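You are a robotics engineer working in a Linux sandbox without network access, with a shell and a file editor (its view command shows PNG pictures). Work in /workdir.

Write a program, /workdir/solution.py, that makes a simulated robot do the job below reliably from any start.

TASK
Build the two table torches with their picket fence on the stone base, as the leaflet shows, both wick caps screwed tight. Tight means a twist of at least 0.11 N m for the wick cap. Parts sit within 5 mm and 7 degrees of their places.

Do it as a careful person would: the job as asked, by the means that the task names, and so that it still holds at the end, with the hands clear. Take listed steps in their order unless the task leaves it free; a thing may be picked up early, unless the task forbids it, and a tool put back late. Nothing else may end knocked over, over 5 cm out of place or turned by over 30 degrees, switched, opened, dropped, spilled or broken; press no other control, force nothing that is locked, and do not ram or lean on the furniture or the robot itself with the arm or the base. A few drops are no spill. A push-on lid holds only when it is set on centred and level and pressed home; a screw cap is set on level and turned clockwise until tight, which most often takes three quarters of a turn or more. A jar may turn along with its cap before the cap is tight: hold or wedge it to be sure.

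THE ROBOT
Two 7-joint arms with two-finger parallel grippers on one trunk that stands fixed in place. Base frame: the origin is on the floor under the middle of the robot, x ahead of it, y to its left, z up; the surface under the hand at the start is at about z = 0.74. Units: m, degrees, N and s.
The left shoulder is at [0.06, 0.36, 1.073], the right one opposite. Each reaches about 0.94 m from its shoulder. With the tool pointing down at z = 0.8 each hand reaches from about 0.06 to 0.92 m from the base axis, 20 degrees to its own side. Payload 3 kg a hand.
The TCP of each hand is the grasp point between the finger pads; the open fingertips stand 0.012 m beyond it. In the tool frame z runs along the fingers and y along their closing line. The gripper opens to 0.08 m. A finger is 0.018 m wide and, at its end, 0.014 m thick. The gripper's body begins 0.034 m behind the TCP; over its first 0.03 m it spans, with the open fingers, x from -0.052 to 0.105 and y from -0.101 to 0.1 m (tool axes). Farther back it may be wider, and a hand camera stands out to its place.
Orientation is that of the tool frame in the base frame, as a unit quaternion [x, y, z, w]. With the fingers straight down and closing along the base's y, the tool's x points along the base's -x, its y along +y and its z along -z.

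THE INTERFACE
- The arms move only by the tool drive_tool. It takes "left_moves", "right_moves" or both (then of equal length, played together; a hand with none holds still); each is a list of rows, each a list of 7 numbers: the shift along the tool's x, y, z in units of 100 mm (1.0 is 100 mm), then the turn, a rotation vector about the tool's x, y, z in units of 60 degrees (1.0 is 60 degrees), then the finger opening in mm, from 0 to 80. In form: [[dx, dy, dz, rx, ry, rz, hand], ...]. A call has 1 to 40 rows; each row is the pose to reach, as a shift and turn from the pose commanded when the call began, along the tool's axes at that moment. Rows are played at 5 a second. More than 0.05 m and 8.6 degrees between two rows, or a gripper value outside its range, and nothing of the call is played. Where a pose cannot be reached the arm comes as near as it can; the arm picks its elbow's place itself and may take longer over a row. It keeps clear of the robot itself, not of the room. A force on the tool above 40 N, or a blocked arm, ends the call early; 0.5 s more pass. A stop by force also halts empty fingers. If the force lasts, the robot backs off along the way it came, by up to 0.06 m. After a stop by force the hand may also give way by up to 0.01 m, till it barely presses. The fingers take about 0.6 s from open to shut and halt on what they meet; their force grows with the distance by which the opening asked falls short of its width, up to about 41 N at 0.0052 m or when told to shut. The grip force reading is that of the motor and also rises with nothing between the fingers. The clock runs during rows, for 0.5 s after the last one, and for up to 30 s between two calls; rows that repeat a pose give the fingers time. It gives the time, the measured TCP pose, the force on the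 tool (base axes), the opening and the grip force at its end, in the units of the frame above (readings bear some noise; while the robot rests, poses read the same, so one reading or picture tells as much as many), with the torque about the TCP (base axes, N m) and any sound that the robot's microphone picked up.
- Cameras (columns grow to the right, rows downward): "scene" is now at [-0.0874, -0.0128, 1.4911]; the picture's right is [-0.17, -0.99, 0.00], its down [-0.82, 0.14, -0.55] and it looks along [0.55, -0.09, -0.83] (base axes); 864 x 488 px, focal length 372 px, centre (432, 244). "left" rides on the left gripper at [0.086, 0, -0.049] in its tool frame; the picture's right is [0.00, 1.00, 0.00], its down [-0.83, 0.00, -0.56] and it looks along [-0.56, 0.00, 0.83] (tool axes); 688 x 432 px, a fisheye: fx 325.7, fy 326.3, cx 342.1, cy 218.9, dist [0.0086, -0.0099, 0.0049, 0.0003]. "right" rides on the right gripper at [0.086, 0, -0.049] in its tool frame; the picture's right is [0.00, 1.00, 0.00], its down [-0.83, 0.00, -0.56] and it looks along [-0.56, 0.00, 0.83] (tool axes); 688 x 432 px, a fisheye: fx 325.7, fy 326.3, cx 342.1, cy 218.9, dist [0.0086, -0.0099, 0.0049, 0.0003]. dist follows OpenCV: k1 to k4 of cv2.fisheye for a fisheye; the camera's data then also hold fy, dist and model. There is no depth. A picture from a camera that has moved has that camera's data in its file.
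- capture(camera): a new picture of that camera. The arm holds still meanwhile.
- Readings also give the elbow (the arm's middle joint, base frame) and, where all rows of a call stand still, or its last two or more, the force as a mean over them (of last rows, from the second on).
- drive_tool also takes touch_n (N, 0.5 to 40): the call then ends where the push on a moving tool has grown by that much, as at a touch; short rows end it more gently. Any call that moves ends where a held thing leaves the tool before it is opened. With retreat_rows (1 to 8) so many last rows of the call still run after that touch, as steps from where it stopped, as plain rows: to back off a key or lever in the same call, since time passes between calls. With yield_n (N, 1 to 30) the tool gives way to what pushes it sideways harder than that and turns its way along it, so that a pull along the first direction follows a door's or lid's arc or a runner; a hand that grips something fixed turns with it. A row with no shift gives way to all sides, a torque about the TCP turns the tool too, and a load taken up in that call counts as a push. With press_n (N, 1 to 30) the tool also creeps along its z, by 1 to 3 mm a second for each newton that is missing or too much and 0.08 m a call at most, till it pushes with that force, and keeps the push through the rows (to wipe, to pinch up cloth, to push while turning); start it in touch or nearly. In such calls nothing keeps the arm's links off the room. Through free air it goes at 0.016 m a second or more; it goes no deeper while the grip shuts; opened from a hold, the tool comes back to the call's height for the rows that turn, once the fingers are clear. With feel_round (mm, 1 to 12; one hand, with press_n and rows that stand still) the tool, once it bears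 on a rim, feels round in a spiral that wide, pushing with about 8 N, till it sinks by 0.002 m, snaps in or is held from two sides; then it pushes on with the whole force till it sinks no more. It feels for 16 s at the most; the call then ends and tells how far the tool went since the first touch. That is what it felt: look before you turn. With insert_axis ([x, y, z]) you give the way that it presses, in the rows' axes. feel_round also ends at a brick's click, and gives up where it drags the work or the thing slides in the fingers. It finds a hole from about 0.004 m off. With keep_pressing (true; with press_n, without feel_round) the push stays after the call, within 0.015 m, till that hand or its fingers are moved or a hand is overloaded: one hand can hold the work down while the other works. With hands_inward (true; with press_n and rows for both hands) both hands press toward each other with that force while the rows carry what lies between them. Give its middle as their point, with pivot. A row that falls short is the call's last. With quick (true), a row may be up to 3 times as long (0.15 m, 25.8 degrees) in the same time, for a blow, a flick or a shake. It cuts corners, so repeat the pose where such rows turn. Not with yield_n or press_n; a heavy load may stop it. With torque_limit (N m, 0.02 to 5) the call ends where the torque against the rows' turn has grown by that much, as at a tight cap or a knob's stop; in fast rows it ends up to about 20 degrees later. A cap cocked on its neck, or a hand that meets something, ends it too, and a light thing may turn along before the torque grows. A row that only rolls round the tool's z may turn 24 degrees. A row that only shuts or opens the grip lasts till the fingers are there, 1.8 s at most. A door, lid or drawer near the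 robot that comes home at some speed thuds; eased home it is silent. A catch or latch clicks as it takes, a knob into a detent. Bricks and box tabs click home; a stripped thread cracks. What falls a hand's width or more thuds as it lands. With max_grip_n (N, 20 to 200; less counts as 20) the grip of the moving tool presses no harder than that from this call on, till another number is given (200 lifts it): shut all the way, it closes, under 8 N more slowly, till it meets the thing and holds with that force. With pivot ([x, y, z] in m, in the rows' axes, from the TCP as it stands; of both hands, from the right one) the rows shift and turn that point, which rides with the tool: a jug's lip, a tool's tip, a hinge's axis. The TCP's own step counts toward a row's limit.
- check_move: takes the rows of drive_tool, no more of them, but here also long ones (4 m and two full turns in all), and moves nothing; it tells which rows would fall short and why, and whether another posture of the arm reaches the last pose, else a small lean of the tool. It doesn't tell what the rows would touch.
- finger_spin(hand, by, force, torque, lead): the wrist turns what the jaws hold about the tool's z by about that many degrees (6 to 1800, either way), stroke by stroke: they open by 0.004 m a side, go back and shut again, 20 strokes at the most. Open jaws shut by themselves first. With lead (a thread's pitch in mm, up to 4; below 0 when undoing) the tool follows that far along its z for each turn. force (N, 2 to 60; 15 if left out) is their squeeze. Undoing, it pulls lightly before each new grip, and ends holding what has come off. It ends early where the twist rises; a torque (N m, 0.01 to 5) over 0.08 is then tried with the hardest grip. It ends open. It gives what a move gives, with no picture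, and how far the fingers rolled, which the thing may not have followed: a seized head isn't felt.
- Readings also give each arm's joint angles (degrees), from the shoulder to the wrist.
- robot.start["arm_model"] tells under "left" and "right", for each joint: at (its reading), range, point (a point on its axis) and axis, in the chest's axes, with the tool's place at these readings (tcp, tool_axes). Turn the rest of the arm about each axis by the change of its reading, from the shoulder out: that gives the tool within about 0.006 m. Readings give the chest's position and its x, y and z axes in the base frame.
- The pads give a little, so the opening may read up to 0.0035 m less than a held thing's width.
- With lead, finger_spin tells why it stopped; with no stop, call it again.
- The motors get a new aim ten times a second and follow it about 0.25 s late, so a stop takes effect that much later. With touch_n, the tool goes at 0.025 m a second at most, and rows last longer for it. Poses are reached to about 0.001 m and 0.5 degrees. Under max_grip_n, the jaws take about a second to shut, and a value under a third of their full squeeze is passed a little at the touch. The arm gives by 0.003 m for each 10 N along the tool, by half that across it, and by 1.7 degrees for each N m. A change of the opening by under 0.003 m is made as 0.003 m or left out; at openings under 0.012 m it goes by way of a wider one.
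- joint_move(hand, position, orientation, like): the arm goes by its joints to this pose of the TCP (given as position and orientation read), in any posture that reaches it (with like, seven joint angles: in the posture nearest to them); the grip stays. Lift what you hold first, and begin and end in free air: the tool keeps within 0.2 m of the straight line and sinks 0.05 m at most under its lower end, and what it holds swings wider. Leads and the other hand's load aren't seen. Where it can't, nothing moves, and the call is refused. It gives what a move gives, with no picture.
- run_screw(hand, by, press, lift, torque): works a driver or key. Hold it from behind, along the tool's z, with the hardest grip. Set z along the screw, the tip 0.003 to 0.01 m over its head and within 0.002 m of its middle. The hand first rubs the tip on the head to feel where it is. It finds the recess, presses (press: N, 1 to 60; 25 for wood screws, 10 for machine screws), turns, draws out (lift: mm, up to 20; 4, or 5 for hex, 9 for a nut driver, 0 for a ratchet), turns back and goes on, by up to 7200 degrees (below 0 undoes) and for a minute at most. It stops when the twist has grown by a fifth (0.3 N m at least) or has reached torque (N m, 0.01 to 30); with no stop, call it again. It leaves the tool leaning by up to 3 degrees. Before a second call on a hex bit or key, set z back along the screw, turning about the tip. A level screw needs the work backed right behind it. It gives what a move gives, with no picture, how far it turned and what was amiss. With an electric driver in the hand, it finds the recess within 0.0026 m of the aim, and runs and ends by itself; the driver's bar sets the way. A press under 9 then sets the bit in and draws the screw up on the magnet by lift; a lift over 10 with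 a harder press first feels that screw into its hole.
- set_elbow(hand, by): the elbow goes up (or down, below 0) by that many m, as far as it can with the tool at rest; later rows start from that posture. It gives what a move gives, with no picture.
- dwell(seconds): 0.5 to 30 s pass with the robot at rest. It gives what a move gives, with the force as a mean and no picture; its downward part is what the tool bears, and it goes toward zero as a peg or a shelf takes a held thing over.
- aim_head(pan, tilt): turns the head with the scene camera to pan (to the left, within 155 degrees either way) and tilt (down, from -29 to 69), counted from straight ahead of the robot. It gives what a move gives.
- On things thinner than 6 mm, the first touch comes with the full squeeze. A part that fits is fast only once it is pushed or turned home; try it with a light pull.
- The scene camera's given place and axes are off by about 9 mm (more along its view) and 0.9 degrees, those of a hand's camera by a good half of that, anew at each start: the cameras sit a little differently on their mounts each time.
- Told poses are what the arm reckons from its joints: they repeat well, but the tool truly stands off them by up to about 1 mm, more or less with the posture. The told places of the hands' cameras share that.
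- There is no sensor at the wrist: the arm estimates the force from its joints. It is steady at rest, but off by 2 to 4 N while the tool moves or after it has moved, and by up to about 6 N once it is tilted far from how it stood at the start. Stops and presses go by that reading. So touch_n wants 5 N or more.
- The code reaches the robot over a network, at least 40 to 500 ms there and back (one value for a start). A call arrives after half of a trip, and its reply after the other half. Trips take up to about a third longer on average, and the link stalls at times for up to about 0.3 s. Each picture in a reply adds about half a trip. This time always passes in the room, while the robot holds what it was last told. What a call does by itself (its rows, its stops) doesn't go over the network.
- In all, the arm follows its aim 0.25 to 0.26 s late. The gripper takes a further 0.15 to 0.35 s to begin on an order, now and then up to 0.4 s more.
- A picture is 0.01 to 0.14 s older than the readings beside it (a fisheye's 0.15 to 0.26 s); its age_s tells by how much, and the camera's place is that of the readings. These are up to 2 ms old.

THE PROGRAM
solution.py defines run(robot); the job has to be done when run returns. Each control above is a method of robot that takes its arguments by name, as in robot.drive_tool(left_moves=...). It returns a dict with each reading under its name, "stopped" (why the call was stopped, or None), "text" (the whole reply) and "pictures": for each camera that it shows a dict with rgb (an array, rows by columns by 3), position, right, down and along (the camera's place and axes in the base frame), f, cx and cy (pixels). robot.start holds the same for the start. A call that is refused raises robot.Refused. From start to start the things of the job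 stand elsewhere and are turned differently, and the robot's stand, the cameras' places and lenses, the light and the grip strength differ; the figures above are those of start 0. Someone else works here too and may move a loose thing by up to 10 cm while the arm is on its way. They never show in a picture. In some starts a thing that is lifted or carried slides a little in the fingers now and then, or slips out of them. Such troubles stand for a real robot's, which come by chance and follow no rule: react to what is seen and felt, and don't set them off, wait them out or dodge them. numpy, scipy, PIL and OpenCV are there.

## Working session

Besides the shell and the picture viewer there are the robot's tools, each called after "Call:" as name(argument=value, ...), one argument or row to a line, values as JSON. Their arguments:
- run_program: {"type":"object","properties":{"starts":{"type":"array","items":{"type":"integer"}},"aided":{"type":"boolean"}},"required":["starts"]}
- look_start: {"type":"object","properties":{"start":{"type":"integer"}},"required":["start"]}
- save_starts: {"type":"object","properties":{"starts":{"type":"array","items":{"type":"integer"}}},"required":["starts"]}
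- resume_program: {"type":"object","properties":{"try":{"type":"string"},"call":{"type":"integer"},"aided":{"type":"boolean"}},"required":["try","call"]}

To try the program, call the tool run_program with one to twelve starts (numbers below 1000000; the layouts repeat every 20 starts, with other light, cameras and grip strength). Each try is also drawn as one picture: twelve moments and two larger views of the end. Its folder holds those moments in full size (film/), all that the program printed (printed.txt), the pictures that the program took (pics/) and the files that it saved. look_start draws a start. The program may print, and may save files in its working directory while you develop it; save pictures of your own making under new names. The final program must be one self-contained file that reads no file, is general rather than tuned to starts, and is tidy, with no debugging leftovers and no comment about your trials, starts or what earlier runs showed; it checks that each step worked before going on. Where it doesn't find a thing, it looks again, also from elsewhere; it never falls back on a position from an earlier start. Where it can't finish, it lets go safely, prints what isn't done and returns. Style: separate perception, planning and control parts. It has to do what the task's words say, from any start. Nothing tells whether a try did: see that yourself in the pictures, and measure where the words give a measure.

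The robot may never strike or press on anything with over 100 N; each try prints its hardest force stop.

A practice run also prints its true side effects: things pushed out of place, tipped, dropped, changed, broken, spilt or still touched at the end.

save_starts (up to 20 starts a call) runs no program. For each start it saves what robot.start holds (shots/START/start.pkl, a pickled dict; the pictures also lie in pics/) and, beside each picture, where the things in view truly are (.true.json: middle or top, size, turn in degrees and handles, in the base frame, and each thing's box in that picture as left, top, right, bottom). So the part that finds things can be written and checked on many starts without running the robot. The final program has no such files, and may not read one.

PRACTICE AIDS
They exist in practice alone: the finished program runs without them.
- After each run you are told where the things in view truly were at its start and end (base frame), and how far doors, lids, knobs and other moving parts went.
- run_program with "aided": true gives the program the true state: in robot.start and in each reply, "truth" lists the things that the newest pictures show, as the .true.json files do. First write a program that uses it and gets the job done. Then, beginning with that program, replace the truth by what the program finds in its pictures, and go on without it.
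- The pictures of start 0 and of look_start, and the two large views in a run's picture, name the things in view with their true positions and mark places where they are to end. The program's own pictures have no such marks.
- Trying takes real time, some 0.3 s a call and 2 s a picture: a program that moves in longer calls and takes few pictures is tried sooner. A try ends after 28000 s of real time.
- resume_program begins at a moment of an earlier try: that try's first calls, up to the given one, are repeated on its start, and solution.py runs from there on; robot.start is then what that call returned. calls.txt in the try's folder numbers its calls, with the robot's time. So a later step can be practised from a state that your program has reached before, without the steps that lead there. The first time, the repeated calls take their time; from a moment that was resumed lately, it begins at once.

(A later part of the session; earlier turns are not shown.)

```bash
cd /workdir && cat src/60_body.py src/65_plan.py
```

```text
# ======================================================================== planning

DOWN = np.diag([-1.0, 1.0, -1.0])
STEP, TURN = 0.047, 8.2
JOINT_MARGIN, JOINT_STEP = 8, 4
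ELBOW_RADIUS = 0.12


@dataclass(frozen=True, eq=False)
class Stance:
    """A pose of the tool. The camera looks toward yaw, and pitch tips the fingers that way."""
    place: np.ndarray
    yaw: float = 0.0
    pitch: float = 0.0

    @cached_property
    def frame(self):
        frame = placed(self.place, self.yaw)
        frame[:3, :3] = frame[:3, :3] @ Rotation.from_euler("y", -self.pitch, degrees=True).as_matrix() @ DOWN
        return frame

    @staticmethod
    def of(frame, near):
        """The stance of a tool's frame, with its yaw counted to lie near the given one."""
        yaw = near + wrapped(np.degrees(np.arctan2(-frame[0, 1], frame[1, 1])) - near)
        ahead, _, up = placed((0, 0, 0), -yaw)[:3, :3] @ frame[:3, 2]
        return Stance(frame[:3, 3].copy(), yaw, np.degrees(np.arctan2(ahead, -up)))

    @property
    def steep(self):
        return abs(self.pitch) > 30

    def at(self, height):
        return replace(self, place=np.r_[self.place[:2], height])

    def raised(self, rise):
        return self.at(self.place[2] + rise)

    def hover(self):
        """Where the hand looks at a thing before it comes round it in this stance."""
        back = replace(self, place=self.place - 0.06 * self.steep * self.frame[:3, 2])
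        return back.at(max(self.place[2] + 0.085, TABLE + 0.12))

    def way_out(self, height):
        """The stances through which a thing that is taken in this one is lifted to a height."""
        backward = [self.raised(0.02), self.hover().at(self.place[2] + 0.025)] if self.steep else []
        return [*backward, self.hover().at(height)]


def glide(start, end, step=STEP, turn=TURN):
    """Frames on the straight way from one frame to another, without the first."""
    shift = end[:3, 3] - start[:3, 3]
    twist = Rotation.from_matrix(start[:3, :3].T @ end[:3, :3]).as_rotvec()
    count = int(np.ceil(max(length(shift) / step, np.degrees(length(twist)) / turn, 1e-6)))
    shares = np.arange(1, count + 1)[:, None] / count
    frames = np.tile(start, (count, 1, 1))
    frames[:, :3, 3] += shares * shift
    frames[:, :3, :3] = start[:3, :3] @ Rotation.from_rotvec(shares * twist).as_matrix()
    return list(frames)


def route(stances, start=None, step=STEP):
    """Frames on the way through the stances, turning the way their yaws count."""
    frames = [stances[0].frame if start is None else start]
    for a, b in zip(stances, stances[1:]):
        legs = max(1, int(np.ceil(abs(b.yaw - a.yaw) / 90)))
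        for share in np.arange(1, legs + 1) / legs:
            mix = [x + share * (y - x) for x, y in ((a.place, b.place), (a.yaw, b.yaw), (a.pitch, b.pitch))]
            frames += glide(frames[-1], Stance(*mix).frame, step)
    return frames[1:]


@cache
def hand_boxes(opening=None):
    """The hand as boxes in the tool's frame, each a frame and half sizes; with an opening, the fingers too."""
    spans = [((-0.033, 0.033), (-0.102, 0.102), (-0.130, -0.034)),
             ((-0.052, 0.000), (-0.018, 0.018), (-0.105, -0.034)),
             ((-0.046, 0.046), (-0.085, 0.085), (-0.160, -0.100)),
             ((0.000, 0.110), (-0.023, 0.023), (-0.115, -0.063))]
    for side in (-1, 1) if opening else ():
        inner = side * (opening / 2 + 0.002)
        spans += [((-0.009, 0.009), (inner, inner + side * 0.016), (-0.012, 0.0135)),
                  ((-0.011, 0.011), (inner, inner + side * 0.028), (-0.036, -0.012))]
    camera = nudge(np.array([0.0925, 0, -0.0585, 0, np.radians(-34), 0]))
    return [(placed(np.mean(span, axis=1)), np.ptp(span, axis=1) / 2) for span in spans] + [
        (camera, np.array([0.022, 0.022, 0.012]))]


class Kinematics:
    """One arm's joints, and how they follow the tool: by the least change at each step."""

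    def __init__(self, start, hand):
        model = start["arm_model"][hand]
        chest, origin = np.array(start["chest axes"]).T, np.array(start["chest position"])
        self.rest, self.range = np.array(model["at"]), np.array(model["range"])
        self.points = np.array(model["point"]) @ chest.T + origin
        self.axes = np.array(model["axis"]) @ chest.T
        self.axes /= length(self.axes)[:, None]
        self.crosses = np.cross(np.eye(3), self.axes[:, None])
        self.tool = placed(chest @ model["tcp"] + origin)
        self.tool[:3, :3] = Rotation.from_matrix(chest @ np.array(model["tool_axes"]).T).as_matrix()

    def forward(self, joints):
        """The tool's frame, and a point and the axis of each joint."""
        angles = np.radians(joints - self.rest)[:, None, None]
        turns = np.eye(3) + np.sin(angles) * self.crosses + (1 - np.cos(angles)) * self.crosses @ self.crosses
        links = np.tile(np.eye(4), (7, 1, 1))
        links[:, :3, :3] = turns
        links[:, :3, 3] = self.points - np.einsum("nij,nj->ni", turns, self.points)
        for i in range(1, 7):
            links[i] = links[i - 1] @ links[i]
        points = np.einsum("nij,nj->ni", links[:, :3, :3], self.points) + links[:, :3, 3]
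        return links[6] @ self.tool, points, np.einsum("nij,nj->ni", links[:, :3, :3], self.axes)

    def track(self, joints, frames):
        """The joints at each of the frames, as far as the arm gets without a lurch."""
        low, high = self.range.T
        for frame in frames:
            free = np.ones((7, 1))
            for _ in range(9):
                tool, points, axes = self.forward(joints)
                turn = frame[:3, :3] @ tool[:3, :3].T
                miss = np.r_[frame[:3, 3] - tool[:3, 3], (turn - turn.T)[[2, 0, 1], [1, 2, 0]] / 2]
                if length(miss) < 0.002:
                    break
                rates = free * np.c_[np.cross(axes, tool[:3, 3] - points), axes]
                change = np.degrees(rates @ np.linalg.solve(rates.T @ rates + 1e-5 * np.eye(6), miss))
                joints = joints + change / max(1, np.abs(change[:6]).max() / JOINT_STEP)
                if not low[6] <= joints[6] <= high[6]:
                    joints[6], free[6] = np.clip(joints[6], low[6], high[6]), 0
            if length(miss) >= 0.002 or self.room(joints)[:6].min() < JOINT_MARGIN or joints[3] < 45:
                return
            yield joints

    def follow(self, joints, frames):
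        """The joints at each of the frames, or None where the arm would not get through them."""
        postures = list(self.track(joints, frames))
        return postures if len(postures) == len(frames) else None

    def room(self, joints):
        return np.minimum(joints - self.range[:, 0], self.range[:, 1] - joints)

    def steps_within(self, joints, frames, sides):
        """Through how many of the frames the elbow keeps off the walls at these sides."""
        for count, posture in enumerate(self.track(joints, frames)):
            if not sides[0] + ELBOW_RADIUS < self.forward(posture)[1][3, 1] < sides[1] - ELBOW_RADIUS:
                return count
        return len(frames)

    def reaches(self, frame):
        """A quick test that the pose is not too far from the shoulder."""
        along = frame[:3, 2]
        flange = frame[:3, 3] - 0.207 * along - self.points[0]
        return np.hypot(flange @ along, length(np.cross(flange, along)) - 0.088) < 0.71

    def body(self, joints):
        """The tool's frame, and the arm from the elbow to the flange as balls (x, y, z, radius)."""
        tool, points, axes = self.forward(joints)
        elbow, wrist = points[3], points[4]
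        balls = [np.r_[elbow + share * (wrist - elbow), radius]
                 for share, radius in ((0.3, 0.08), (0.55, 0.085), (0.8, 0.08), (1, 0.06))]
        for side in (-1, 1):
            balls += [np.r_[elbow + side * 0.06 * axes[3], 0.06], np.r_[wrist + side * 0.08 * axes[5], 0.05]]
        balls += [np.r_[apply(tool, (0, 0, -back)), 0.048] for back in (0.17, 0.21, 0.25)]
        return tool, np.array(balls)


class Obstacles:
    """What the robot keeps clear of: balls (x, y, z, radius), the table and the walls at its sides."""

    def __init__(self, balls, sides):
        self.balls, self.sides = balls[np.argsort(-balls[:, 2] - balls[:, 3])], sides
        self.tops = self.balls[:, 2] + self.balls[:, 3]

    def from_hand(self, frame, boxes):
        near = self.balls[length(self.balls[:, :3] - frame[:3, 3]) - self.balls[:, 3] < 0.21]
        gaps = [0.1]
        for box, half in boxes:
            box = frame @ box
            extent = np.abs(box[:3, :3]) @ half
            gaps += [box[1, 3] - extent[1] - self.sides[0], self.sides[1] - box[1, 3] - extent[1],
                     (box[2, 3] - extent[2] - TABLE) * (2 if half.max() > 0.02 else 5)]
            if len(near):
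                outside = np.abs((near[:, :3] - box[:3, 3]) @ box[:3, :3]) - half
                gaps.append((length(np.maximum(outside, 0)) - near[:, 3]).min())
        return min(gaps)

    def from_arm(self, balls):
        lowest = (balls[:, 2] - balls[:, 3]).min()
        high = self.balls[:np.count_nonzero(self.tops > lowest - 0.03)]
        return min((balls[:, 1] - balls[:, 3] - self.sides[0]).min(), (self.sides[1] - balls[:, 1] - balls[:, 3]).min(),
                   (cdist(balls[:, :3], high[:, :3]) - balls[:, 3:] - high[:, 3]).min(initial=lowest - TABLE))
SIDES = {"left": 1, "right": -1}
TRAVEL_Z = 1.055
TIGHTEST_GAP, ARM_DOUBT = 0.003, 0.005
# The hand's pitches for a standing part, for a fallen one, and for one under the torches.
PITCHES = (0, 12, -12, 24, -24)
MORE_PITCHES = (*PITCHES, -36, -45)
ALL_PITCHES = (*MORE_PITCHES, 36, -57, -69, -81)
# A hand that lies nearly level comes no closer to the table with its TCP.
LEVEL_HAND_Z = TABLE + 0.029
AROUND = range(0, 360, 15)
MOST_TRIES = 120
# The holding hand takes the canister by its fingertips just over the basket, and slopes up a little,
# so that the fingers on the cap pass over its fingers and in front of its body.
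HOLD_Z, HOLD_PITCH, HOLD_SHORT, HOLD_WAY = TABLE + 0.225, 94, 0.007, 0.065
SCREW_Z, STROKE = TABLE + 0.2495, 180
# Bearings at which a level hand can take a canister, each with a posture of the arm near it.
FROM_SIDE, FROM_FRONT = (20, 10, -10, 135, 100, 85, -150), (60, 42, -30, 95, -143, 43, -185)
HOLDS = ((90, FROM_SIDE), (75, FROM_SIDE), (12, FROM_FRONT), (4, FROM_FRONT))
# Where the left hand looks from: x and y from the stone, z, yaw and pitch. The right hand mirrors it.
STATIONS = ((0, 0.35, 1.08, 0, -20), (-0.03, 0.35, 1.06, -70, 0), (-0.03, 0.10, 0.99, -80, 0),
            (-0.07, 0.04, 0.97, 0, 0), (-0.03, 0.04, 1.03, 55, 0))
MORE_STATIONS = ((-0.03, 0.30, 1.06, 35, 0), (-0.06, 0.20, 1.06, 0, 10), (0, 0.20, 1.08, -110, 0), (0, 0.12, 1.08, 0, -20))


def park_stance(hand, stone):
    return Stance(np.array([min(stone[0] + 0.02, 0.55), stone[1] + 0.35 * SIDES[hand], 1.08]))


def survey_stances(hand, middle, stations, lowest):
    side = SIDES[hand]
    return [Stance(np.array([np.clip(middle[0] + x, 0.42, 0.66), middle[1] + side * y, max(z, lowest)]), side * yaw, pitch)
            for x, y, z, yaw, pitch in stations]


def gap_cost(gap):
    return np.inf if gap < TIGHTEST_GAP else 4 * max(0.0, 1 - gap / 0.025) ** 2


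def facing(hand, place, yaw, pitch):
    """A stance, with its yaw counted within the turn that the hand's wrist can make."""
    middle = -55 * SIDES[hand]
    return Stance(place, middle + wrapped(yaw - middle), pitch)


@dataclass(eq=False)
class Grasp:
    """A hand round a thing. Its yaw differs from the thing's heading by side, and by skew till the fingers shut."""
    hand: str
    thing: Thing
    stance: Stance
    opening: float
    side: float
    skew: float
    tightness: float
    approach: "Way" = None


@dataclass
class Way:
    """A way through the air, with the joints at its end."""
    cost: float
    joints: np.ndarray = None
    stances: list = None


@dataclass
class Transfer:
    """How a hand takes a thing to where it is the goal."""
    grasp: Grasp
    goal: Thing
    release: Stance
    carry: list
    retreat: list
    cost: float


@dataclass
class Screwing:
    """How one hand holds a canister, lying level, while the other turns its cap from above."""
    holder: str
    postures: list
    high: Stance
    ready: Stance
    hold: Stance
    turner: str
    grip: Stance


class Planner:
    """Chooses hands, grips and ways, by playing them through on the arms' kinematics."""

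    def __init__(self, arms, world):
        self.world = world
        self.kinematics = {hand: arm.kinematics for hand, arm in arms.items()}
        self.park = {hand: arm.park for hand, arm in arms.items()}
        self.parked = {hand: arm.parked for hand, arm in arms.items()}

    def obstacles(self, hand, things):
        other = opposite(hand)
        gripper = [np.r_[self.park[other].place + (0, y, 0.07), 0.05] for y in (-0.06, 0, 0.06)]
        balls = [self.world.room, self.kinematics[other].body(self.parked[other])[1], gripper]
        return Obstacles(np.concatenate(balls + [thing.balls() for thing in things]), self.world.sides)

    def play(self, hand, joints, stances, obstacles, boxes):
        """The cost of going through the stances, and the joints at their end."""
        postures = self.kinematics[hand].follow(joints, route(stances))
        return (np.inf, None) if postures is None else (self.cost(hand, postures, obstacles, boxes), postures[-1])

    def cost(self, hand, postures, obstacles, boxes):
        kinematics, gap = self.kinematics[hand], np.inf
        for joints in postures:
            tool, balls = kinematics.body(joints)
            gap = min(gap, obstacles.from_arm(balls) - ARM_DOUBT, obstacles.from_hand(tool, boxes))
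        return gap_cost(gap) + max(0.0, 1 - kinematics.room(np.array(postures))[:, 6].min() / JOINT_MARGIN)

    def fly(self, hand, joints, start, ends, obstacles, boxes):
        """The better way from a stance to those in ends: straight, or round by the robot's side."""
        nearest = min(start.place[0], ends[0].place[0], self.world.stone.place[0] - 0.05)
        detour = [replace(stance, place=np.r_[nearest, stance.place[1:]]) for stance in (start, ends[0])]
        best = Way(np.inf)
        for extra, via in ((0.0, []), (0.2, detour)):
            if best.cost > extra:
                cost, reached = self.play(hand, joints, [start, *via, *ends], obstacles, boxes)
                best = min(best, Way(cost + extra, reached, [*via, ends[0]]), key=lambda way: way.cost)
        return best

    def tightness(self, hand, stance, obstacles, boxes):
        """The cost of having the hand in a stance."""
        if not self.kinematics[hand].reaches(stance.at(TRAVEL_Z).frame):
            return np.inf
        return gap_cost(min(obstacles.from_hand(stance.raised(rise).frame, boxes) for rise in (0, 0.02)))

    def grasps(self, thing, others):
        """The ways for a hand to be round the thing. One that has fallen may be taken askew."""
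        found, itself = [], Obstacles(thing.balls(), self.world.sides)
        pitches = ALL_PITCHES if self.world.on_stone(thing) else MORE_PITCHES if thing.fallen else PITCHES
        for hand in SIDES:
            obstacles = self.obstacles(hand, others)
            for place, offset, pitch in product(thing.grips(), AROUND if thing.kind.round else (90, 270), pitches):
                stance = facing(hand, place, thing.heading + offset, pitch)
                opening = round(thing.span(stance.frame) + 0.014, 3) if thing.fallen else thing.kind.opening
                tightness = self.tightness(hand, stance, obstacles, hand_boxes(opening)) if opening <= 0.08 else np.inf
                if tightness < np.inf and itself.from_hand(stance.frame, hand_boxes()) > TIGHTEST_GAP:
                    side = 180 * (90 < offset <= 270) if thing.fallen else offset
                    found.append(Grasp(hand, thing, stance, opening, side, abs(wrapped(offset - side)), tightness))
        return sorted(found, key=lambda grasp: grasp.tightness)

    def approach(self, grasp, obstacles):
        if grasp.approach is None:
            hand, stance, hover = grasp.hand, grasp.stance, grasp.stance.hover()
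            dip = [hover.at(TRAVEL_Z), hover, stance.raised(0.015), stance, *stance.way_out(TRAVEL_Z)]
            grasp.approach = self.fly(hand, self.parked[hand], self.park[hand], dip, obstacles, hand_boxes(grasp.opening))
        return grasp.approach

    def pairs(self, grasps, goal, obstacles):
        """Each grasp with each release that suits it, and with the least cost and the awkwardness of the pair.

        The hand pitches on the way by as much as a fallen thing is to be tipped up.
        """
        @cache
        def releases(hand, place, yaws, pitch):
            stances = [facing(hand, np.array(place), yaw, pitch) for yaw in yaws]
            return [(self.tightness(hand, stance, obstacles[hand], hand_boxes()), stance) for stance in stances]

        for grasp in grasps:
            hand, thing, first = grasp.hand, grasp.thing, grasp.stance
            tip = thing.fallen * round(lean_of(thing.frame) - lean_of(goal.frame), 1)
            if tip and grasp.skew > 15:
                continue
            x, y, z = apply(goal.frame @ np.linalg.inv(thing.frame), first.place)
            yaws = AROUND if thing.kind.round and (tip or not thing.fallen) else (goal.heading + grasp.side,)
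            for tightness, last in releases(hand, (x, y, max(z, LEVEL_HAND_Z * (abs(tip) > 45))), yaws,
                                            first.pitch + (tip if grasp.side else -tip)):
                awkward = ((abs(first.pitch) + abs(last.pitch) - abs(tip) + grasp.skew) / 40
                           + (abs(first.yaw) + abs(last.yaw) + abs(last.yaw - first.yaw) / 2) / 400
                           + length(thing.place - self.park[hand].place))
                yield grasp.tightness + tightness + awkward, awkward, grasp, last

    def transfer(self, grasps, goal, others):
        """The best way to take a thing to the goal by one of the grasps and past the other things, or None."""
        best, bound, tries = None, np.inf, Counter()
        obstacles = {hand: self.obstacles(hand, others) for hand in SIDES}
        for least, cost, grasp, release in sorted(self.pairs(grasps, goal, obstacles), key=lambda pair: pair[0]):
            if least >= bound - 0.1 or tries.total() >= MOST_TRIES:
                break
            hand = grasp.hand
            if tries[release] > 1 or (cost := cost + self.approach(grasp, obstacles[hand]).cost) >= bound:
                continue
            tries[release] += 1
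            carry = self.fly(hand, grasp.approach.joints, grasp.approach.stances[-1], self.dip(release),
                             obstacles[hand], hand_boxes())
            if (cost := cost + carry.cost) >= bound:
                continue
            retreat = self.fly(hand, carry.joints, carry.stances[-1], [self.park[hand]],
                               obstacles[hand], hand_boxes(grasp.opening))
            if (cost := cost + retreat.cost) < bound:
                best, bound = Transfer(grasp, goal, release, carry.stances, retreat.stances, cost), cost
        return best

    def lowest_carry(self, plan, joints, others):
        """The plan's carry at the least height at which the hand and its load pass freely."""
        hand, thing, start = plan.grasp.hand, plan.grasp.thing, plan.grasp.stance
        obstacles, corners = self.obstacles(hand, others), thing.shape.corners
        load = thing.gripped(start.frame) @ placed((corners.max(axis=0) + corners.min(axis=0)) / 2)
        boxes = [*hand_boxes(thing.kind.width), (load, np.ptp(corners, axis=0) / 2)]
        for height in np.arange(max(start.place[2], plan.release.place[2]) + 0.025, TRAVEL_Z, 0.015):
            way = [stance.at(height) for stance in (start.hover(), *plan.carry)]
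            postures = self.kinematics[hand].follow(joints, route([start, *start.way_out(height), *way[1:]]))
            if postures and self.cost(hand, postures[-len(route(way)) - 1:], obstacles, boxes) < 0.3:
                if self.play(hand, postures[-1], [way[-1], *self.dip(plan.release)[1:]], obstacles, hand_boxes())[0] < plan.cost:
                    return way[1:]
        return plan.carry

    def to_seat(self, thing, y, others):
        """The best way for a part straight to its seat, or None."""
        if thing.fallen and thing.kind.most_tip:
            return None
        grasps = [grasp for grasp in self.grasps(thing, others) if not (grasp.stance.steep and thing.kind.most_tip)]
        return self.transfer(grasps, Thing(thing.kind, self.world.seat(thing.kind, y)), others)

    def will_fit(self, thing, y, others):
        """Whether a part will have a good way to its seat once the earlier parts are built in."""
        earlier = list(PARTS)[:list(PARTS).index(thing.kind)]
        torches = [Thing(kind, self.world.seat(kind, at)) for kind in earlier for at in PARTS[kind].values()]
        plan = self.to_seat(thing, y, torches + [other for other in others if other.kind not in earlier])
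        return plan is not None and plan.cost < (5 if thing.fallen else 3.5)

    def spots(self, thing, others):
        """Free spots on the table: the best on the thing's side of the stone, then those on the other."""
        table = self.world.table[::23]
        table = table[np.abs(table - self.world.middle)[:, 1] < 0.42]
        gaps = np.minimum(self.world.apart(table, others), KDTree(self.world.room[:, :2]).query(table)[0])
        merit = np.minimum(gaps, 0.12) + 0.3 * np.minimum(self.world.apart(table, [self.world.stone]), 0.14)
        merit -= 0.1 * length(table - thing.place[:2])
        same_side = (table[:, 1] > self.world.middle[1]) == (thing.place[1] > self.world.middle[1])
        for own in [True] * 7 + [False] * 4:
            spot = table[np.where(same_side == own, merit, -np.inf).argmax()]
            merit[length(table - spot) < 0.06] = -np.inf
            yield spot

    def is_free(self, thing, others):
        balls = thing.balls()
        room = self.world.room[self.world.room[:, 2] < TABLE + 0.1]
        return min(self.world.apart(balls, others).min(), cdist(balls[::5, :2], room[:, :2]).min(initial=1)) > 0.02

    def stand(self, thing, grasps, spot, turn, others):
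        """The ways to stand the thing at a spot; a cane stands on either end."""
        lean = lean_of(thing.frame)
        if thing.fallen and not thing.kind.most_tip:
            return []
        tips = (lean, lean - 180) if thing.kind is CANE and lean > 60 else (min(lean, thing.kind.most_tip),)
        return list(filter(None, (self.transfer(grasps, thing.set_on(spot, turn, tip), others) for tip in tips)))

    def ready(self, thing, y, others):
        """A way to stand a part on a spot from which it can be taken to its seat, or None.

        Failing that, a fallen part is laid on such a spot, turned so that the next grip can set it upright.
        """
        grasps, good, plans = self.grasps(thing, others), [], []
        obstacles = {hand: self.obstacles(hand, others) for hand in SIDES}
        if not any(self.approach(grasp, obstacles[grasp.hand]).cost < np.inf for grasp in grasps):
            return None
        for spot, turn in product(self.spots(thing, others), [0] if thing.kind.round else range(0, 360, 90)):
            there = thing.set_on(spot, turn).upright()
            if len(plans) < 3 and self.is_free(there, others) and self.will_fit(there, y, others):
                good.append(spot)
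                plans += self.stand(thing, grasps, spot, turn, others)
        if plans:
            return min(plans, key=lambda plan: plan.cost)
        for spot, turn in product(good if thing.fallen else (), range(0, 360, 45)):
            there = thing.set_on(spot, turn)
            if self.is_free(there, others) and (plan := self.transfer(grasps, there, others)):
                if self.will_fit(there, y, others) or self.stand(there, self.grasps(there, others), spot, 0, others):
                    return plan
        return None

    @staticmethod
    def dip(stance):
        above = stance.at(TRAVEL_Z)
        return [above, stance.raised(0.03), stance, above]

    def screwing(self, place, others):
        """The best way to hold the canister at this place and turn its cap, or None."""
        best, least, body = None, np.inf, hand_boxes()
        for holder, (bearing, like) in product(SIDES, HOLDS):
            turner, yaw = opposite(holder), -SIDES[holder] * bearing
            kinematics, obstacles = self.kinematics[holder], self.obstacles(holder, others)
            ahead = placed((0, 0, 0), yaw)[:3, 0]
            hold, ready = (Stance(np.r_[place[:2], HOLD_Z] - short * ahead, yaw, HOLD_PITCH)
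                           for short in (HOLD_SHORT, HOLD_SHORT + HOLD_WAY))
            high = ready.raised(0.16)
            postures = kinematics.follow(np.array(like, float), glide(kinematics.forward(like)[0], high.frame))
            if postures is None:
                continue
            swing = np.linspace(self.parked[holder], postures[-1], 25)
            grip = Stance(np.r_[place[:2], SCREW_Z], -SIDES[turner] * 30)
            stroke = replace(grip, yaw=grip.yaw - SIDES[turner] * STROKE)
            cost = (abs(bearing - 90) / 30 + self.cost(holder, swing, obstacles, body)
                    + self.play(holder, swing[-1], [high, ready, hold], obstacles, body)[0]
                    + self.play(turner, self.parked[turner], [self.park[turner], grip.raised(0.045), grip, stroke],
                                self.obstacles(turner, others), body)[0])
            if cost < least:
                best, least = Screwing(holder, list(swing[::8]), high, ready, hold, turner, grip), cost
        return best


def opposite(hand):
    return "left" if hand == "right" else "right"
```

```bash
cd /workdir && cat src/70_control.py
```

```text
# ======================================================================== control

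TOUCH = 6
FULL_GRIP = 200
# The fingers press with their whole force when they are asked for this much less than a thing's width.
SQUEEZE = 0.007
PARKED_LIKE = np.array([-25.0, -15, 25, 135, 5, 60, 0])


class Arm:
    """Moves one arm, and takes pictures with its camera."""

    def __init__(self, robot, hand):
        self.robot, self.hand, self.reading = robot, hand, robot.start
        self.kinematics = Kinematics(robot.start, hand)
        self.opening, self.mount = self.width, None
        self.park, self.parked, self.sides = None, None, (-np.inf, np.inf)

    @property
    def frame(self):
        frame = placed(self.reading[f"{self.hand}_position"])
        frame[:3, :3] = Rotation.from_quat(self.reading[f"{self.hand}_orientation"]).as_matrix()
        return frame

    @property
    def joints(self):
        return np.array(self.reading[f"{self.hand}_joint angles"])

    @property
    def width(self):
        return self.reading[f"{self.hand}_width"]

    @property
    def stance(self):
        joints = self.joints
        stance = Stance.of(self.frame, SIDES[self.hand] * (joints[6] - joints[0] - joints[2]))
        return facing(self.hand, stance.place, stance.yaw, stance.pitch) if abs(stance.pitch) > 70 else stance

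    def call(self, control, **arguments):
        """Gives an order to the robot; tells why it was stopped, or None."""
        try:
            self.reading = getattr(self.robot, control)(**arguments)
        except self.robot.Refused as refusal:
            raise Trouble(f"the robot refused {control}: {refusal}") from refusal
        if "left the tool" in (self.reading["stopped"] or ""):
            self.opening += 0.02
        return self.reading["stopped"]

    def row(self, frame):
        step = np.linalg.inv(self.frame) @ frame
        turn = Rotation.from_matrix(step[:3, :3]).as_rotvec(degrees=True)
        return [*(10 * step[:3, 3]).tolist(), *(turn / 60).tolist(), min(80.0, 1000 * self.opening)]

    def free_rows(self, frames):
        """How many of the frames can be run now. An elbow that would swing out to a wall is raised first."""
        if self.kinematics.steps_within(self.joints, frames, self.sides) < min(3, len(frames)):
            self.call("set_elbow", hand=self.hand, by=0.15)
        return max(3, self.kinematics.steps_within(self.joints, frames, self.sides))

    def drive(self, frames, **options):
        """Takes the tool through the frames and lets it settle; tells why it was stopped, or None."""
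        frames = [*frames, frames[-1], frames[-1]]
        while frames:
            frames[:1], rows = glide(self.frame, frames[0]), []
            most = self.free_rows(frames[:40])
            while frames and len(rows) < most and (not rows or length(rows[-1][3:6]) < 2.5):
                last = frames.pop(0)
                rows.append(self.row(last))
            stopped = self.call("drive_tool", **{f"{self.hand}_moves": rows}, **options)
            if stopped:
                return stopped
            if len(glide(self.frame, last, 0.008, 4)) > 1:
                raise Trouble(f"the {self.hand} arm fell short")
        return None

    def move(self, frames, **options):
        stopped = self.drive(frames, **options)
        if stopped:
            raise Trouble(stopped)

    def fly(self, *stances):
        self.move(route([self.stance, *stances], self.frame))

    def slide(self, frame, step=0.015):
        self.move(glide(self.frame, frame, step, 4))

    def lift(self, rise, step=0.015):
        self.slide(placed(rise * UP) @ self.frame, step)

    def feel(self, *legs):
        """Goes gently along legs, each a frame and a step; tells whether it ended at a touch.

        The force is read from the joints, so only a touch that comes twice at one place counts.
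        """
        frames, touched = [self.frame], None
        for frame, step in legs:
            frames += glide(frames[-1], frame, step, 1)
        while len(frames) > 1 and (stopped := self.drive(frames[1:], touch_n=TOUCH)):
            if "as much as was asked" not in stopped:
                raise Trouble(stopped)
            here = self.frame[:3, 3]
            if touched is not None and length(here - touched) < 0.004:
                return True
            touched, frames = here, frames[length(np.array(frames)[:, :3, 3] - here).argmin():]
        return False

    def set_fingers(self, opening, force=FULL_GRIP):
        self.opening = opening
        self.move([self.frame], max_grip_n=force)

    @property
    def loaded(self):
        return self.width - self.opening > 0.0018

    def grasp(self, kind, square=True):
        """Shuts the fingers on a part of this kind; its width is known if they take it square."""
        self.set_fingers(max(0.0, kind.width - SQUEEZE) * square)
        if not self.loaded or square and abs(self.width - kind.width) > 0.005:
            raise Trouble(f"the fingers did not close on the {kind.name}")

    def swing(self, postures):
        """Goes through the postures by the joints."""
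        for joints in postures:
            frame = self.kinematics.forward(joints)[0]
            stopped = self.call("joint_move", hand=self.hand, position=frame[:3, 3].tolist(), like=joints.tolist(),
                                orientation=Rotation.from_matrix(frame[:3, :3]).as_quat().tolist())
            if stopped:
                raise Trouble(stopped)

    def set_park(self, stance):
        self.park = stance
        way = glide(self.kinematics.forward(PARKED_LIKE)[0], stance.frame)
        self.parked = self.kinematics.follow(PARKED_LIKE, way)[-1]

    def go_park(self, *via):
        """Goes out of the way, into a posture that keeps the elbow off the wall."""
        self.fly(*via, self.park)
        if np.abs(self.joints - self.parked).max() > 7:
            self.swing([self.parked])

    def look(self):
        picture = self.robot.capture(camera=self.hand)["pictures"][self.hand]
        view = View(picture, self.frame, [(fingers_shape(round(self.width, 3)), self.frame)])
        if self.mount is not None:
            view.correct(self.mount)
        return view

    def screw(self):
        """Turns a cap down by a stroke; tells whether the twist rose as at a tight cap."""
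        self.call("finger_spin", hand=self.hand, by=STROKE, force=20, torque=0.15, lead=2.5)
        self.opening = self.width
        return "twist at the wrist rose" in self.reading["text"]


def look_ahead(robot, head=None):
    """A view of the scene camera, with the head first turned to a pan and tilt if they are given."""
    if head:
        robot.aim_head(pan=head[0], tilt=head[1])
    return View(robot.capture(camera="scene")["pictures"]["scene"])
```

```bash
cd /workdir && cat src/80_job.py
```

```text
# ======================================================================== the job

ATTEMPTS, MOST_MOVES = 8, 4
LIFT_STEP, CARRY_STEP = 0.015, 0.03
HOLD_OPENING, TURN_OPENING, MOST_STROKES = 0.058, 0.043, 10
# A last short turn with a grip so light that the fingers slide on the cap before its thread is strained.
SNUG_GRIP, SNUG_TURN = 20, 18
# At this height the fingertips pass over a cap that is screwed down, and meet one that is not.
GAUGE_Z = TABLE + CAP_TIGHT + 0.0305
# How far a finished torch may lean, as measured at its cap.
MOST_OFF = 0.003
# Where a part is aimed, from the place that the pictures give, when it keeps catching on the rim.
AIMS = ((0, 0), (0, 0), (0.0015, 0), (-0.0015, 0), (0, 0.0015), (0, -0.0015))


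@dataclass
class Load:
    """A thing in a hand: its frame from the tool, the stance in which it was picked, and the plan for it."""
    arm: Arm
    thing: Thing
    grip: np.ndarray
    origin: Stance
    plan: Transfer

    @property
    def foot(self):
        """The height of its lowest point over the table."""
        return Thing(self.thing.kind, self.arm.frame @ self.grip).lowest

    def measure(self, views):
        """Corrects the grip by the views; tells whether they show the thing in the fingers."""
        fit = locate(self.thing.shape, self.grip, views, HELD, in_hand=True)
        if fit.support >= LEAST_SUPPORT:
            self.grip = fit.frame
        return fit.support >= LEAST_SUPPORT

    def tool(self, frame, height):
        """The tool's frame that has the thing upright over a frame, with its foot at a height over the table."""
        yaw = yaw_of(self.arm.frame @ self.grip if self.thing.kind.round else frame)
        return placed([*frame[:2, 3], TABLE + height], yaw) @ np.linalg.inv(self.grip)


class Job:
    def __init__(self, robot):
        self.robot, self.world = robot, World()
        self.arms = {hand: Arm(robot, hand) for hand in SIDES}
        self.scenes = [View(robot.start["pictures"]["scene"])]
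        self.planner, self.load, self.seat = None, None, None

    def steps(self):
        """The leaflet's steps in their order, each a name and an action."""
        steps = []
        for kind, seats in PARTS.items():
            for torch, y in seats.items():
                steps.append((f"fit the {torch} {kind.name}", partial(self.fit, kind, y)))
                if kind is CAP:
                    steps.append((f"tighten the {torch} cap", partial(self.tighten, y)))
        return steps

    def work(self):
        """Does the steps, each again after trouble, and gives the names of those that are not done."""
        steps, failures, surveyed = self.steps(), 0, False
        while steps and failures < ATTEMPTS:
            try:
                if not surveyed:
                    self.clear_hands()
                    self.survey()
                    self.make_room()
                    surveyed = True
                steps[0][1]()
                steps, failures = steps[1:], 0
            except Trouble as trouble:
                print(f"Trying to {steps[0][0]}: {trouble}.")
                failures, surveyed = failures + 1, False
        with suppress(Trouble):
            self.clear_hands()
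        return [name for name, _ in steps]

    # ---------------------------------------------------------------- looking round

    def get_ready(self):
        """Finds the stone with the head's camera and parks the hands on both sides of it."""
        world = self.world
        for head in ((0, 55), (20, 50), (-20, 50), (0, 40), None):
            if world.spot_stone(self.scenes[-1:]):
                break
            if head is None:
                raise Trouble("the stone is not to be seen")
            self.scenes.append(look_ahead(self.robot, head))
        world.measure(world.stone, self.scenes[-1:], SPOTTED_STONE)
        world.middle = world.stone.place[:2].copy()
        for hand, arm in self.arms.items():
            arm.set_park(park_stance(hand, world.middle))
        self.planner = Planner(self.arms, world)
        for arm in self.arms.values():
            arm.go_park()
        self.scenes.append(look_ahead(self.robot))

    def tour(self, arm, stations):
        views = []
        for stance in survey_stances(arm.hand, self.world.middle, stations, TRAVEL_Z if self.world.built else 0):
            arm.fly(stance)
            views.append(arm.look())
        arm.go_park()
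        return views

    def survey(self):
        """Looks over the whole table with both hands, and from more sides if a part is not found."""
        world = self.world
        if self.planner is None:
            self.get_ready()
        world.loose = []
        tours = {arm: self.tour(arm, STATIONS) for arm in self.arms.values()}
        views = sum(tours.values(), [])
        for arm in tours:
            if arm.mount is None and world.spot_stone(views):
                arm.mount = world.calibrate(tours[arm])
        if not world.find_stone(views):
            raise Trouble("the stone is not to be seen")
        world.find_parts(views)
        if any(map(world.missing, PARTS)):
            more = [view for arm in tours for view in self.tour(arm, MORE_STATIONS)]
            views += more
            world.find_parts(views)
            if self.seat and self.seat not in world.built:
                world.find_seated(views, *self.seat)
        world.map_room(views, self.scenes)
        for arm in tours:
            arm.sides = world.sides

    def make_room(self):
        """Moves the parts that are on the stone, that have fallen, or that the torches would put out of the hands' way."""
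        world = self.world
        for thing in list(world.loose):
            y = world.due(thing)
            near = world.apart(thing.middle[None], [world.stone])[0] < 0.12 and thing.kind not in (CANE, FENCE)
            if self.seat and thing.kind is self.seat[0] and world.on_stone(thing):
                if y == self.seat[1] and world.sits(thing, y):
                    world.loose.remove(thing)
                    world.built[self.seat] = thing
            elif world.on_stone(thing) or (thing.fallen or near) and not self.planner.will_fit(thing, y, world.others(thing)):
                self.make_ready(thing, y)

    # ---------------------------------------------------------------- moving parts

    def fit(self, kind, y):
        """Takes a part of this kind and puts it on its seat at y along the stone."""
        if (kind, y) in self.world.built:
            return
        self.seat = kind, y
        plan = self.way_to_seat(kind, y)
        self.pick(plan)
        self.insert(y)
        load = self.let_go()
        self.check_seat(load, y)
        self.world.built[kind, y] = load.thing
        self.withdraw(plan)

    def way_to_seat(self, kind, y):
        """The best way for a part of this kind to its seat, if need be after moving it or its neighbours."""
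        world = self.world
        for _ in range(MOST_MOVES):
            things = [thing for thing in world.loose if thing.kind is kind]
            if not things:
                raise Trouble(f"no {kind.name} is to be seen")
            things = list(filter(world.on_stone, things)) or things
            plans = [self.planner.to_seat(thing, y, world.others(thing)) for thing in things]
            if any(plans):
                return min(filter(None, plans), key=lambda plan: plan.cost)
            gaps = {other: world.apart(other.middle[None], things)[0] for other in world.loose if other.kind is not kind}
            neighbours = [other for other in sorted(gaps, key=gaps.get) if gaps[other] < 0.11]
            if not (any(self.make_ready(thing, y) for thing in things)
                    or any(self.make_ready(other, world.due(other)) for other in neighbours)):
                break
        raise Trouble(f"there is no clear way for the {kind.name}")

    def make_ready(self, thing, y):
        """Moves a part to a spot that is better for taking it to its seat; tells whether there was a way."""
        plan = self.planner.ready(thing, y, self.world.others(thing))
        if plan is None:
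            return False
        self.pick(plan)
        self.set_down(plan.release)
        thing.frame = (plan.goal if 60 < lean_of(plan.goal.frame) < 170 else plan.goal.upright()).frame
        self.world.loose.append(thing)
        self.withdraw(plan)
        return True

    def pick(self, plan):
        """Takes the thing and carries it to over its goal."""
        arm, thing, stance, world = self.arms[plan.grasp.hand], plan.grasp.thing, plan.grasp.stance, self.world
        arm.opening = plan.grasp.opening
        arm.fly(*plan.grasp.approach.stances, stance.hover())
        for step in (0.005, 0.002):
            before, short = Thing(thing.kind, thing.frame), arm.frame[:3, 3] - stance.place
            if not world.measure(thing, [arm.look()], STANDING):
                raise Trouble(f"the {thing.kind.name} is no longer where it was")
            stance = replace(stance, place=apply(thing.frame @ np.linalg.inv(before.frame), stance.place),
                             yaw=stance.yaw + wrapped(thing.heading - before.heading))
            if arm.feel((placed(short) @ stance.frame, step), (stance.frame, step)):
                raise Trouble(f"the hand met something on its way to the {thing.kind.name}")
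        world.loose.remove(thing)
        plan.carry = self.planner.lowest_carry(plan, arm.joints, world.others())
        self.take(arm, thing, stance, plan)
        arm.move(route([arm.stance, *plan.carry], arm.frame, CARRY_STEP))
        if not arm.loaded:
            raise Trouble(f"the {thing.kind.name} has slipped out of the fingers")

    def take(self, arm, thing, origin, plan):
        """Shuts the fingers on the thing between them and lifts it."""
        arm.grasp(thing.kind, square=not thing.fallen)
        self.load = Load(arm, thing, thing.gripped(arm.frame), origin, plan)
        arm.move(route([arm.stance, *arm.stance.way_out(plan.carry[0].place[2])], arm.frame, LIFT_STEP))

    def sight(self, y):
        """Looks at the held part and its seat from two places; gives the frame where it goes in."""
        world, load = self.world, self.load
        arm, kind, steep = load.arm, load.thing.kind, load.plan.release.steep
        for _ in range(2):
            above = load.tool(world.mouth(kind, y), kind.entry + (0.06 if steep else 0.025))
            views = []
            for frame in (self.sidestep(arm, above, 0.04 if kind.round else 0.07), above):
                arm.slide(frame, 0.025)
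                views.append(arm.look())
            if not arm.loaded or not load.measure(views):
                raise Trouble(f"the {kind.name} is not seen in the fingers")
            for view in views:
                view.hiders.append((kind.shape, view.tool @ load.grip))
            before = world.stone.place.copy()
            if not (steep or world.find_stone(views)):
                raise Trouble("the stone is no longer where it was")
            if length(world.stone.place - before) < 0.01:
                break
            arm.fly(arm.stance.at(TRAVEL_Z))
        if not all(world.measure(bearer, views, BUILT) for bearer in world.bearers(kind, y)):
            raise Trouble(f"the seat for the {kind.name} is not seen clearly")
        return world.mouth(kind, y)

    def insert(self, y):
        """Lowers the held part until it rests on its seat."""
        load = self.load
        arm, kind = load.arm, load.thing.kind
        for aim in AIMS:
            mouth = placed([*aim, 0]) @ self.sight(y)
            arm.slide(load.tool(mouth, kind.entry + 0.006))
            inside, near = max(kind.entry - 0.006, kind.seat), min(kind.entry - 0.006, kind.seat + 0.006)
            arm.feel((load.tool(mouth, inside), 0.0015), (load.tool(mouth, max(near, kind.seat)), 0.005),
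                     (load.tool(mouth, kind.seat - 0.004), 0.0015))
            if load.foot < kind.seat + min(0.006, (kind.entry - kind.seat) / 2):
                return
            arm.lift(kind.entry + 0.025 - load.foot, 0.006)
        raise Trouble(f"the {kind.name} does not go onto its seat")

    def let_go(self):
        """Opens the fingers and lifts them off the thing."""
        load, self.load = self.load, None
        load.thing.frame = load.arm.frame @ load.grip
        load.arm.set_fingers(load.plan.grasp.opening)
        load.arm.lift(0.045, 0.008)
        return load

    def check_seat(self, load, y):
        """Looks whether a part sits in its place, and takes it off again if it sits badly."""
        arm, thing, seat = load.arm, load.thing, self.world.seat(load.thing.kind, y)
        above, views = arm.frame, []
        for frame in (None, self.sidestep(arm, placed(0.02 * UP) @ above, 0.04)):
            if frame is not None:
                arm.slide(frame, 0.025)
            views.append(arm.look())
            thing.frame = placed([*(above @ load.grip)[:2, 3], seat[2, 3]], yaw_of(thing.frame))
            seen = self.world.measure(thing, views, PLACED)
            if seen and self.world.sits(thing, y):
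                return
        if not seen:
            raise Trouble(f"the {thing.kind.name} is not seen on its seat")
        grasp = replace(arm.stance, place=apply(thing.frame, thing.kind.grip))
        arm.slide(grasp.raised(0.045).frame)
        arm.feel((grasp.frame, 0.003))
        self.take(arm, thing, load.origin, load.plan)
        raise Trouble(f"the {thing.kind.name} sat badly")

    @staticmethod
    def sidestep(arm, frame, by):
        """A frame beside the given one for a second view: toward the shoulder, and back if the camera is on top."""
        toward = np.sign(frame[:3, 1] @ (arm.kinematics.points[0] - frame[:3, 3]))
        return frame @ placed((0, by * toward, -0.09 * (frame[2, 0] > 0.5)))

    def withdraw(self, plan):
        arm = self.arms[plan.grasp.hand]
        arm.go_park(arm.stance.at(TRAVEL_Z), *plan.retreat[:-1])

    def set_down(self, stance):
        """Lowers the held thing until it touches, to where the hand has this stance at most, and lets go."""
        self.load.arm.feel((stance.raised(0.012).frame, 0.005), (stance.raised(-0.002).frame, 0.0015))
        self.let_go()

    def clear_hands(self):
        """Puts back what is held, and parks the hands."""
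        load = self.load
        if load and load.arm.loaded:
            arm, way = load.arm, load.plan.carry
            height = max(way[0].place[2], arm.frame[2, 3])
            with suppress(Trouble):
                arm.fly(*(stance.at(height) for stance in (arm.stance, *way[-2::-1])), *load.origin.way_out(height)[::-1])
            self.set_down(arm.stance.at(load.origin.place[2]))
        self.load = None
        for arm in self.arms.values():
            if arm.park and length(arm.frame[:3, 3] - arm.park.place) > 0.01:
                arm.set_fingers(arm.width + 0.02 if arm.loaded else arm.opening)
                arm.go_park(arm.stance.at(max(TRAVEL_Z, arm.frame[2, 3])))

    # ---------------------------------------------------------------- screwing

    def tighten(self, y):
        """Holds a canister with one hand and screws its cap tight with the other, and leaves the torch upright."""
        world = self.world
        cap, seat = world.built[CAP, y], world.seat(CAP, y)[:3, 3]
        plan = self.planner.screwing(seat, world.others())
        if plan is None:
            raise Trouble("there is no clear way to hold the canister")
        holder, turner = self.arms[plan.holder], self.arms[plan.turner]
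        holder.set_fingers(HOLD_OPENING)
        holder.swing(plan.postures[1:])
        try:
            for again in range(MOST_MOVES):
                self.hold(holder, plan, cap.place)
                cap.frame = placed([*seat[:2], cap.place[2]])
                if not again:
                    self.turn(turner, cap, plan.grip)
                self.unhand(holder, plan)
                if not world.measure(cap, [turner.look()], BUILT):
                    raise Trouble("the cap is not seen clearly")
                if length((cap.place - seat)[:2]) < MOST_OFF:
                    return
            raise Trouble("the torch does not stay upright")
        finally:
            turner.go_park(turner.stance.at(max(TRAVEL_Z, turner.frame[2, 3])))
            self.unhand(holder, plan)
            holder.slide(plan.high.frame, 0.03)
            holder.swing(plan.postures[-2::-1])

    @staticmethod
    def hold(arm, plan, axis):
        """Takes the canister, whose axis is at the given point, and holds its torch upright."""
        lean = placed([*(axis - plan.grip.place)[:2], 0])
        arm.slide(lean @ plan.ready.frame, 0.03)
        if arm.feel((lean @ plan.hold.frame, 0.005)):
            raise Trouble("the hand met something on its way to the canister")
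        arm.grasp(CANISTER)
        arm.slide(plan.hold.frame, 0.002)

    @staticmethod
    def unhand(arm, plan):
        arm.set_fingers(HOLD_OPENING)
        arm.slide(plan.ready.frame, 0.01)

    def turn(self, arm, cap, grip):
        """Screws the cap down till it is tight, and feels whether it has come all the way down."""
        arm.opening = TURN_OPENING
        arm.fly(grip.raised(0.05))
        if not self.world.measure(cap, [arm.look()], PLACED):
            raise Trouble("the cap is not seen clearly")
        grip = replace(grip, place=np.r_[cap.place[:2], SCREW_Z])
        if arm.feel((grip.raised(0.045).frame, 0.005), (grip.frame, 0.005)):
            raise Trouble("the hand met something on its way to the cap")
        for _ in range(MOST_STROKES):
            tight = arm.screw()
            arm.opening = TURN_OPENING
            arm.fly(replace(grip, place=np.r_[arm.frame[:2, 3], SCREW_Z]))
            if tight:
                break
        else:
            raise Trouble("the cap does not get tight")
        arm.set_fingers(0, force=SNUG_GRIP)
        if abs(arm.width - CAP.width) > 0.003:
            raise Trouble("the fingers did not close on the cap")
        arm.move(glide(arm.frame, arm.frame @ placed((0, 0, 0), SNUG_TURN), turn=3))
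        arm.set_fingers(TURN_OPENING)
        arm.slide(arm.stance.at(GAUGE_Z).frame, 0.004)
        arm.set_fingers(CAP.width - 0.008)
        down = arm.width < CAP.width - 0.005
        arm.set_fingers(TURN_OPENING)
        if not down:
            raise Trouble("the cap is not screwed down")
        cap.frame = placed([*arm.frame[:2, 3], TABLE + CAP_TIGHT])
        arm.lift(0.04)


def run(robot):
    undone = Job(robot).work()
    print("Not done: " + ", ".join(undone) + "." if undone else "Both torches are built and their caps are tight.")
```

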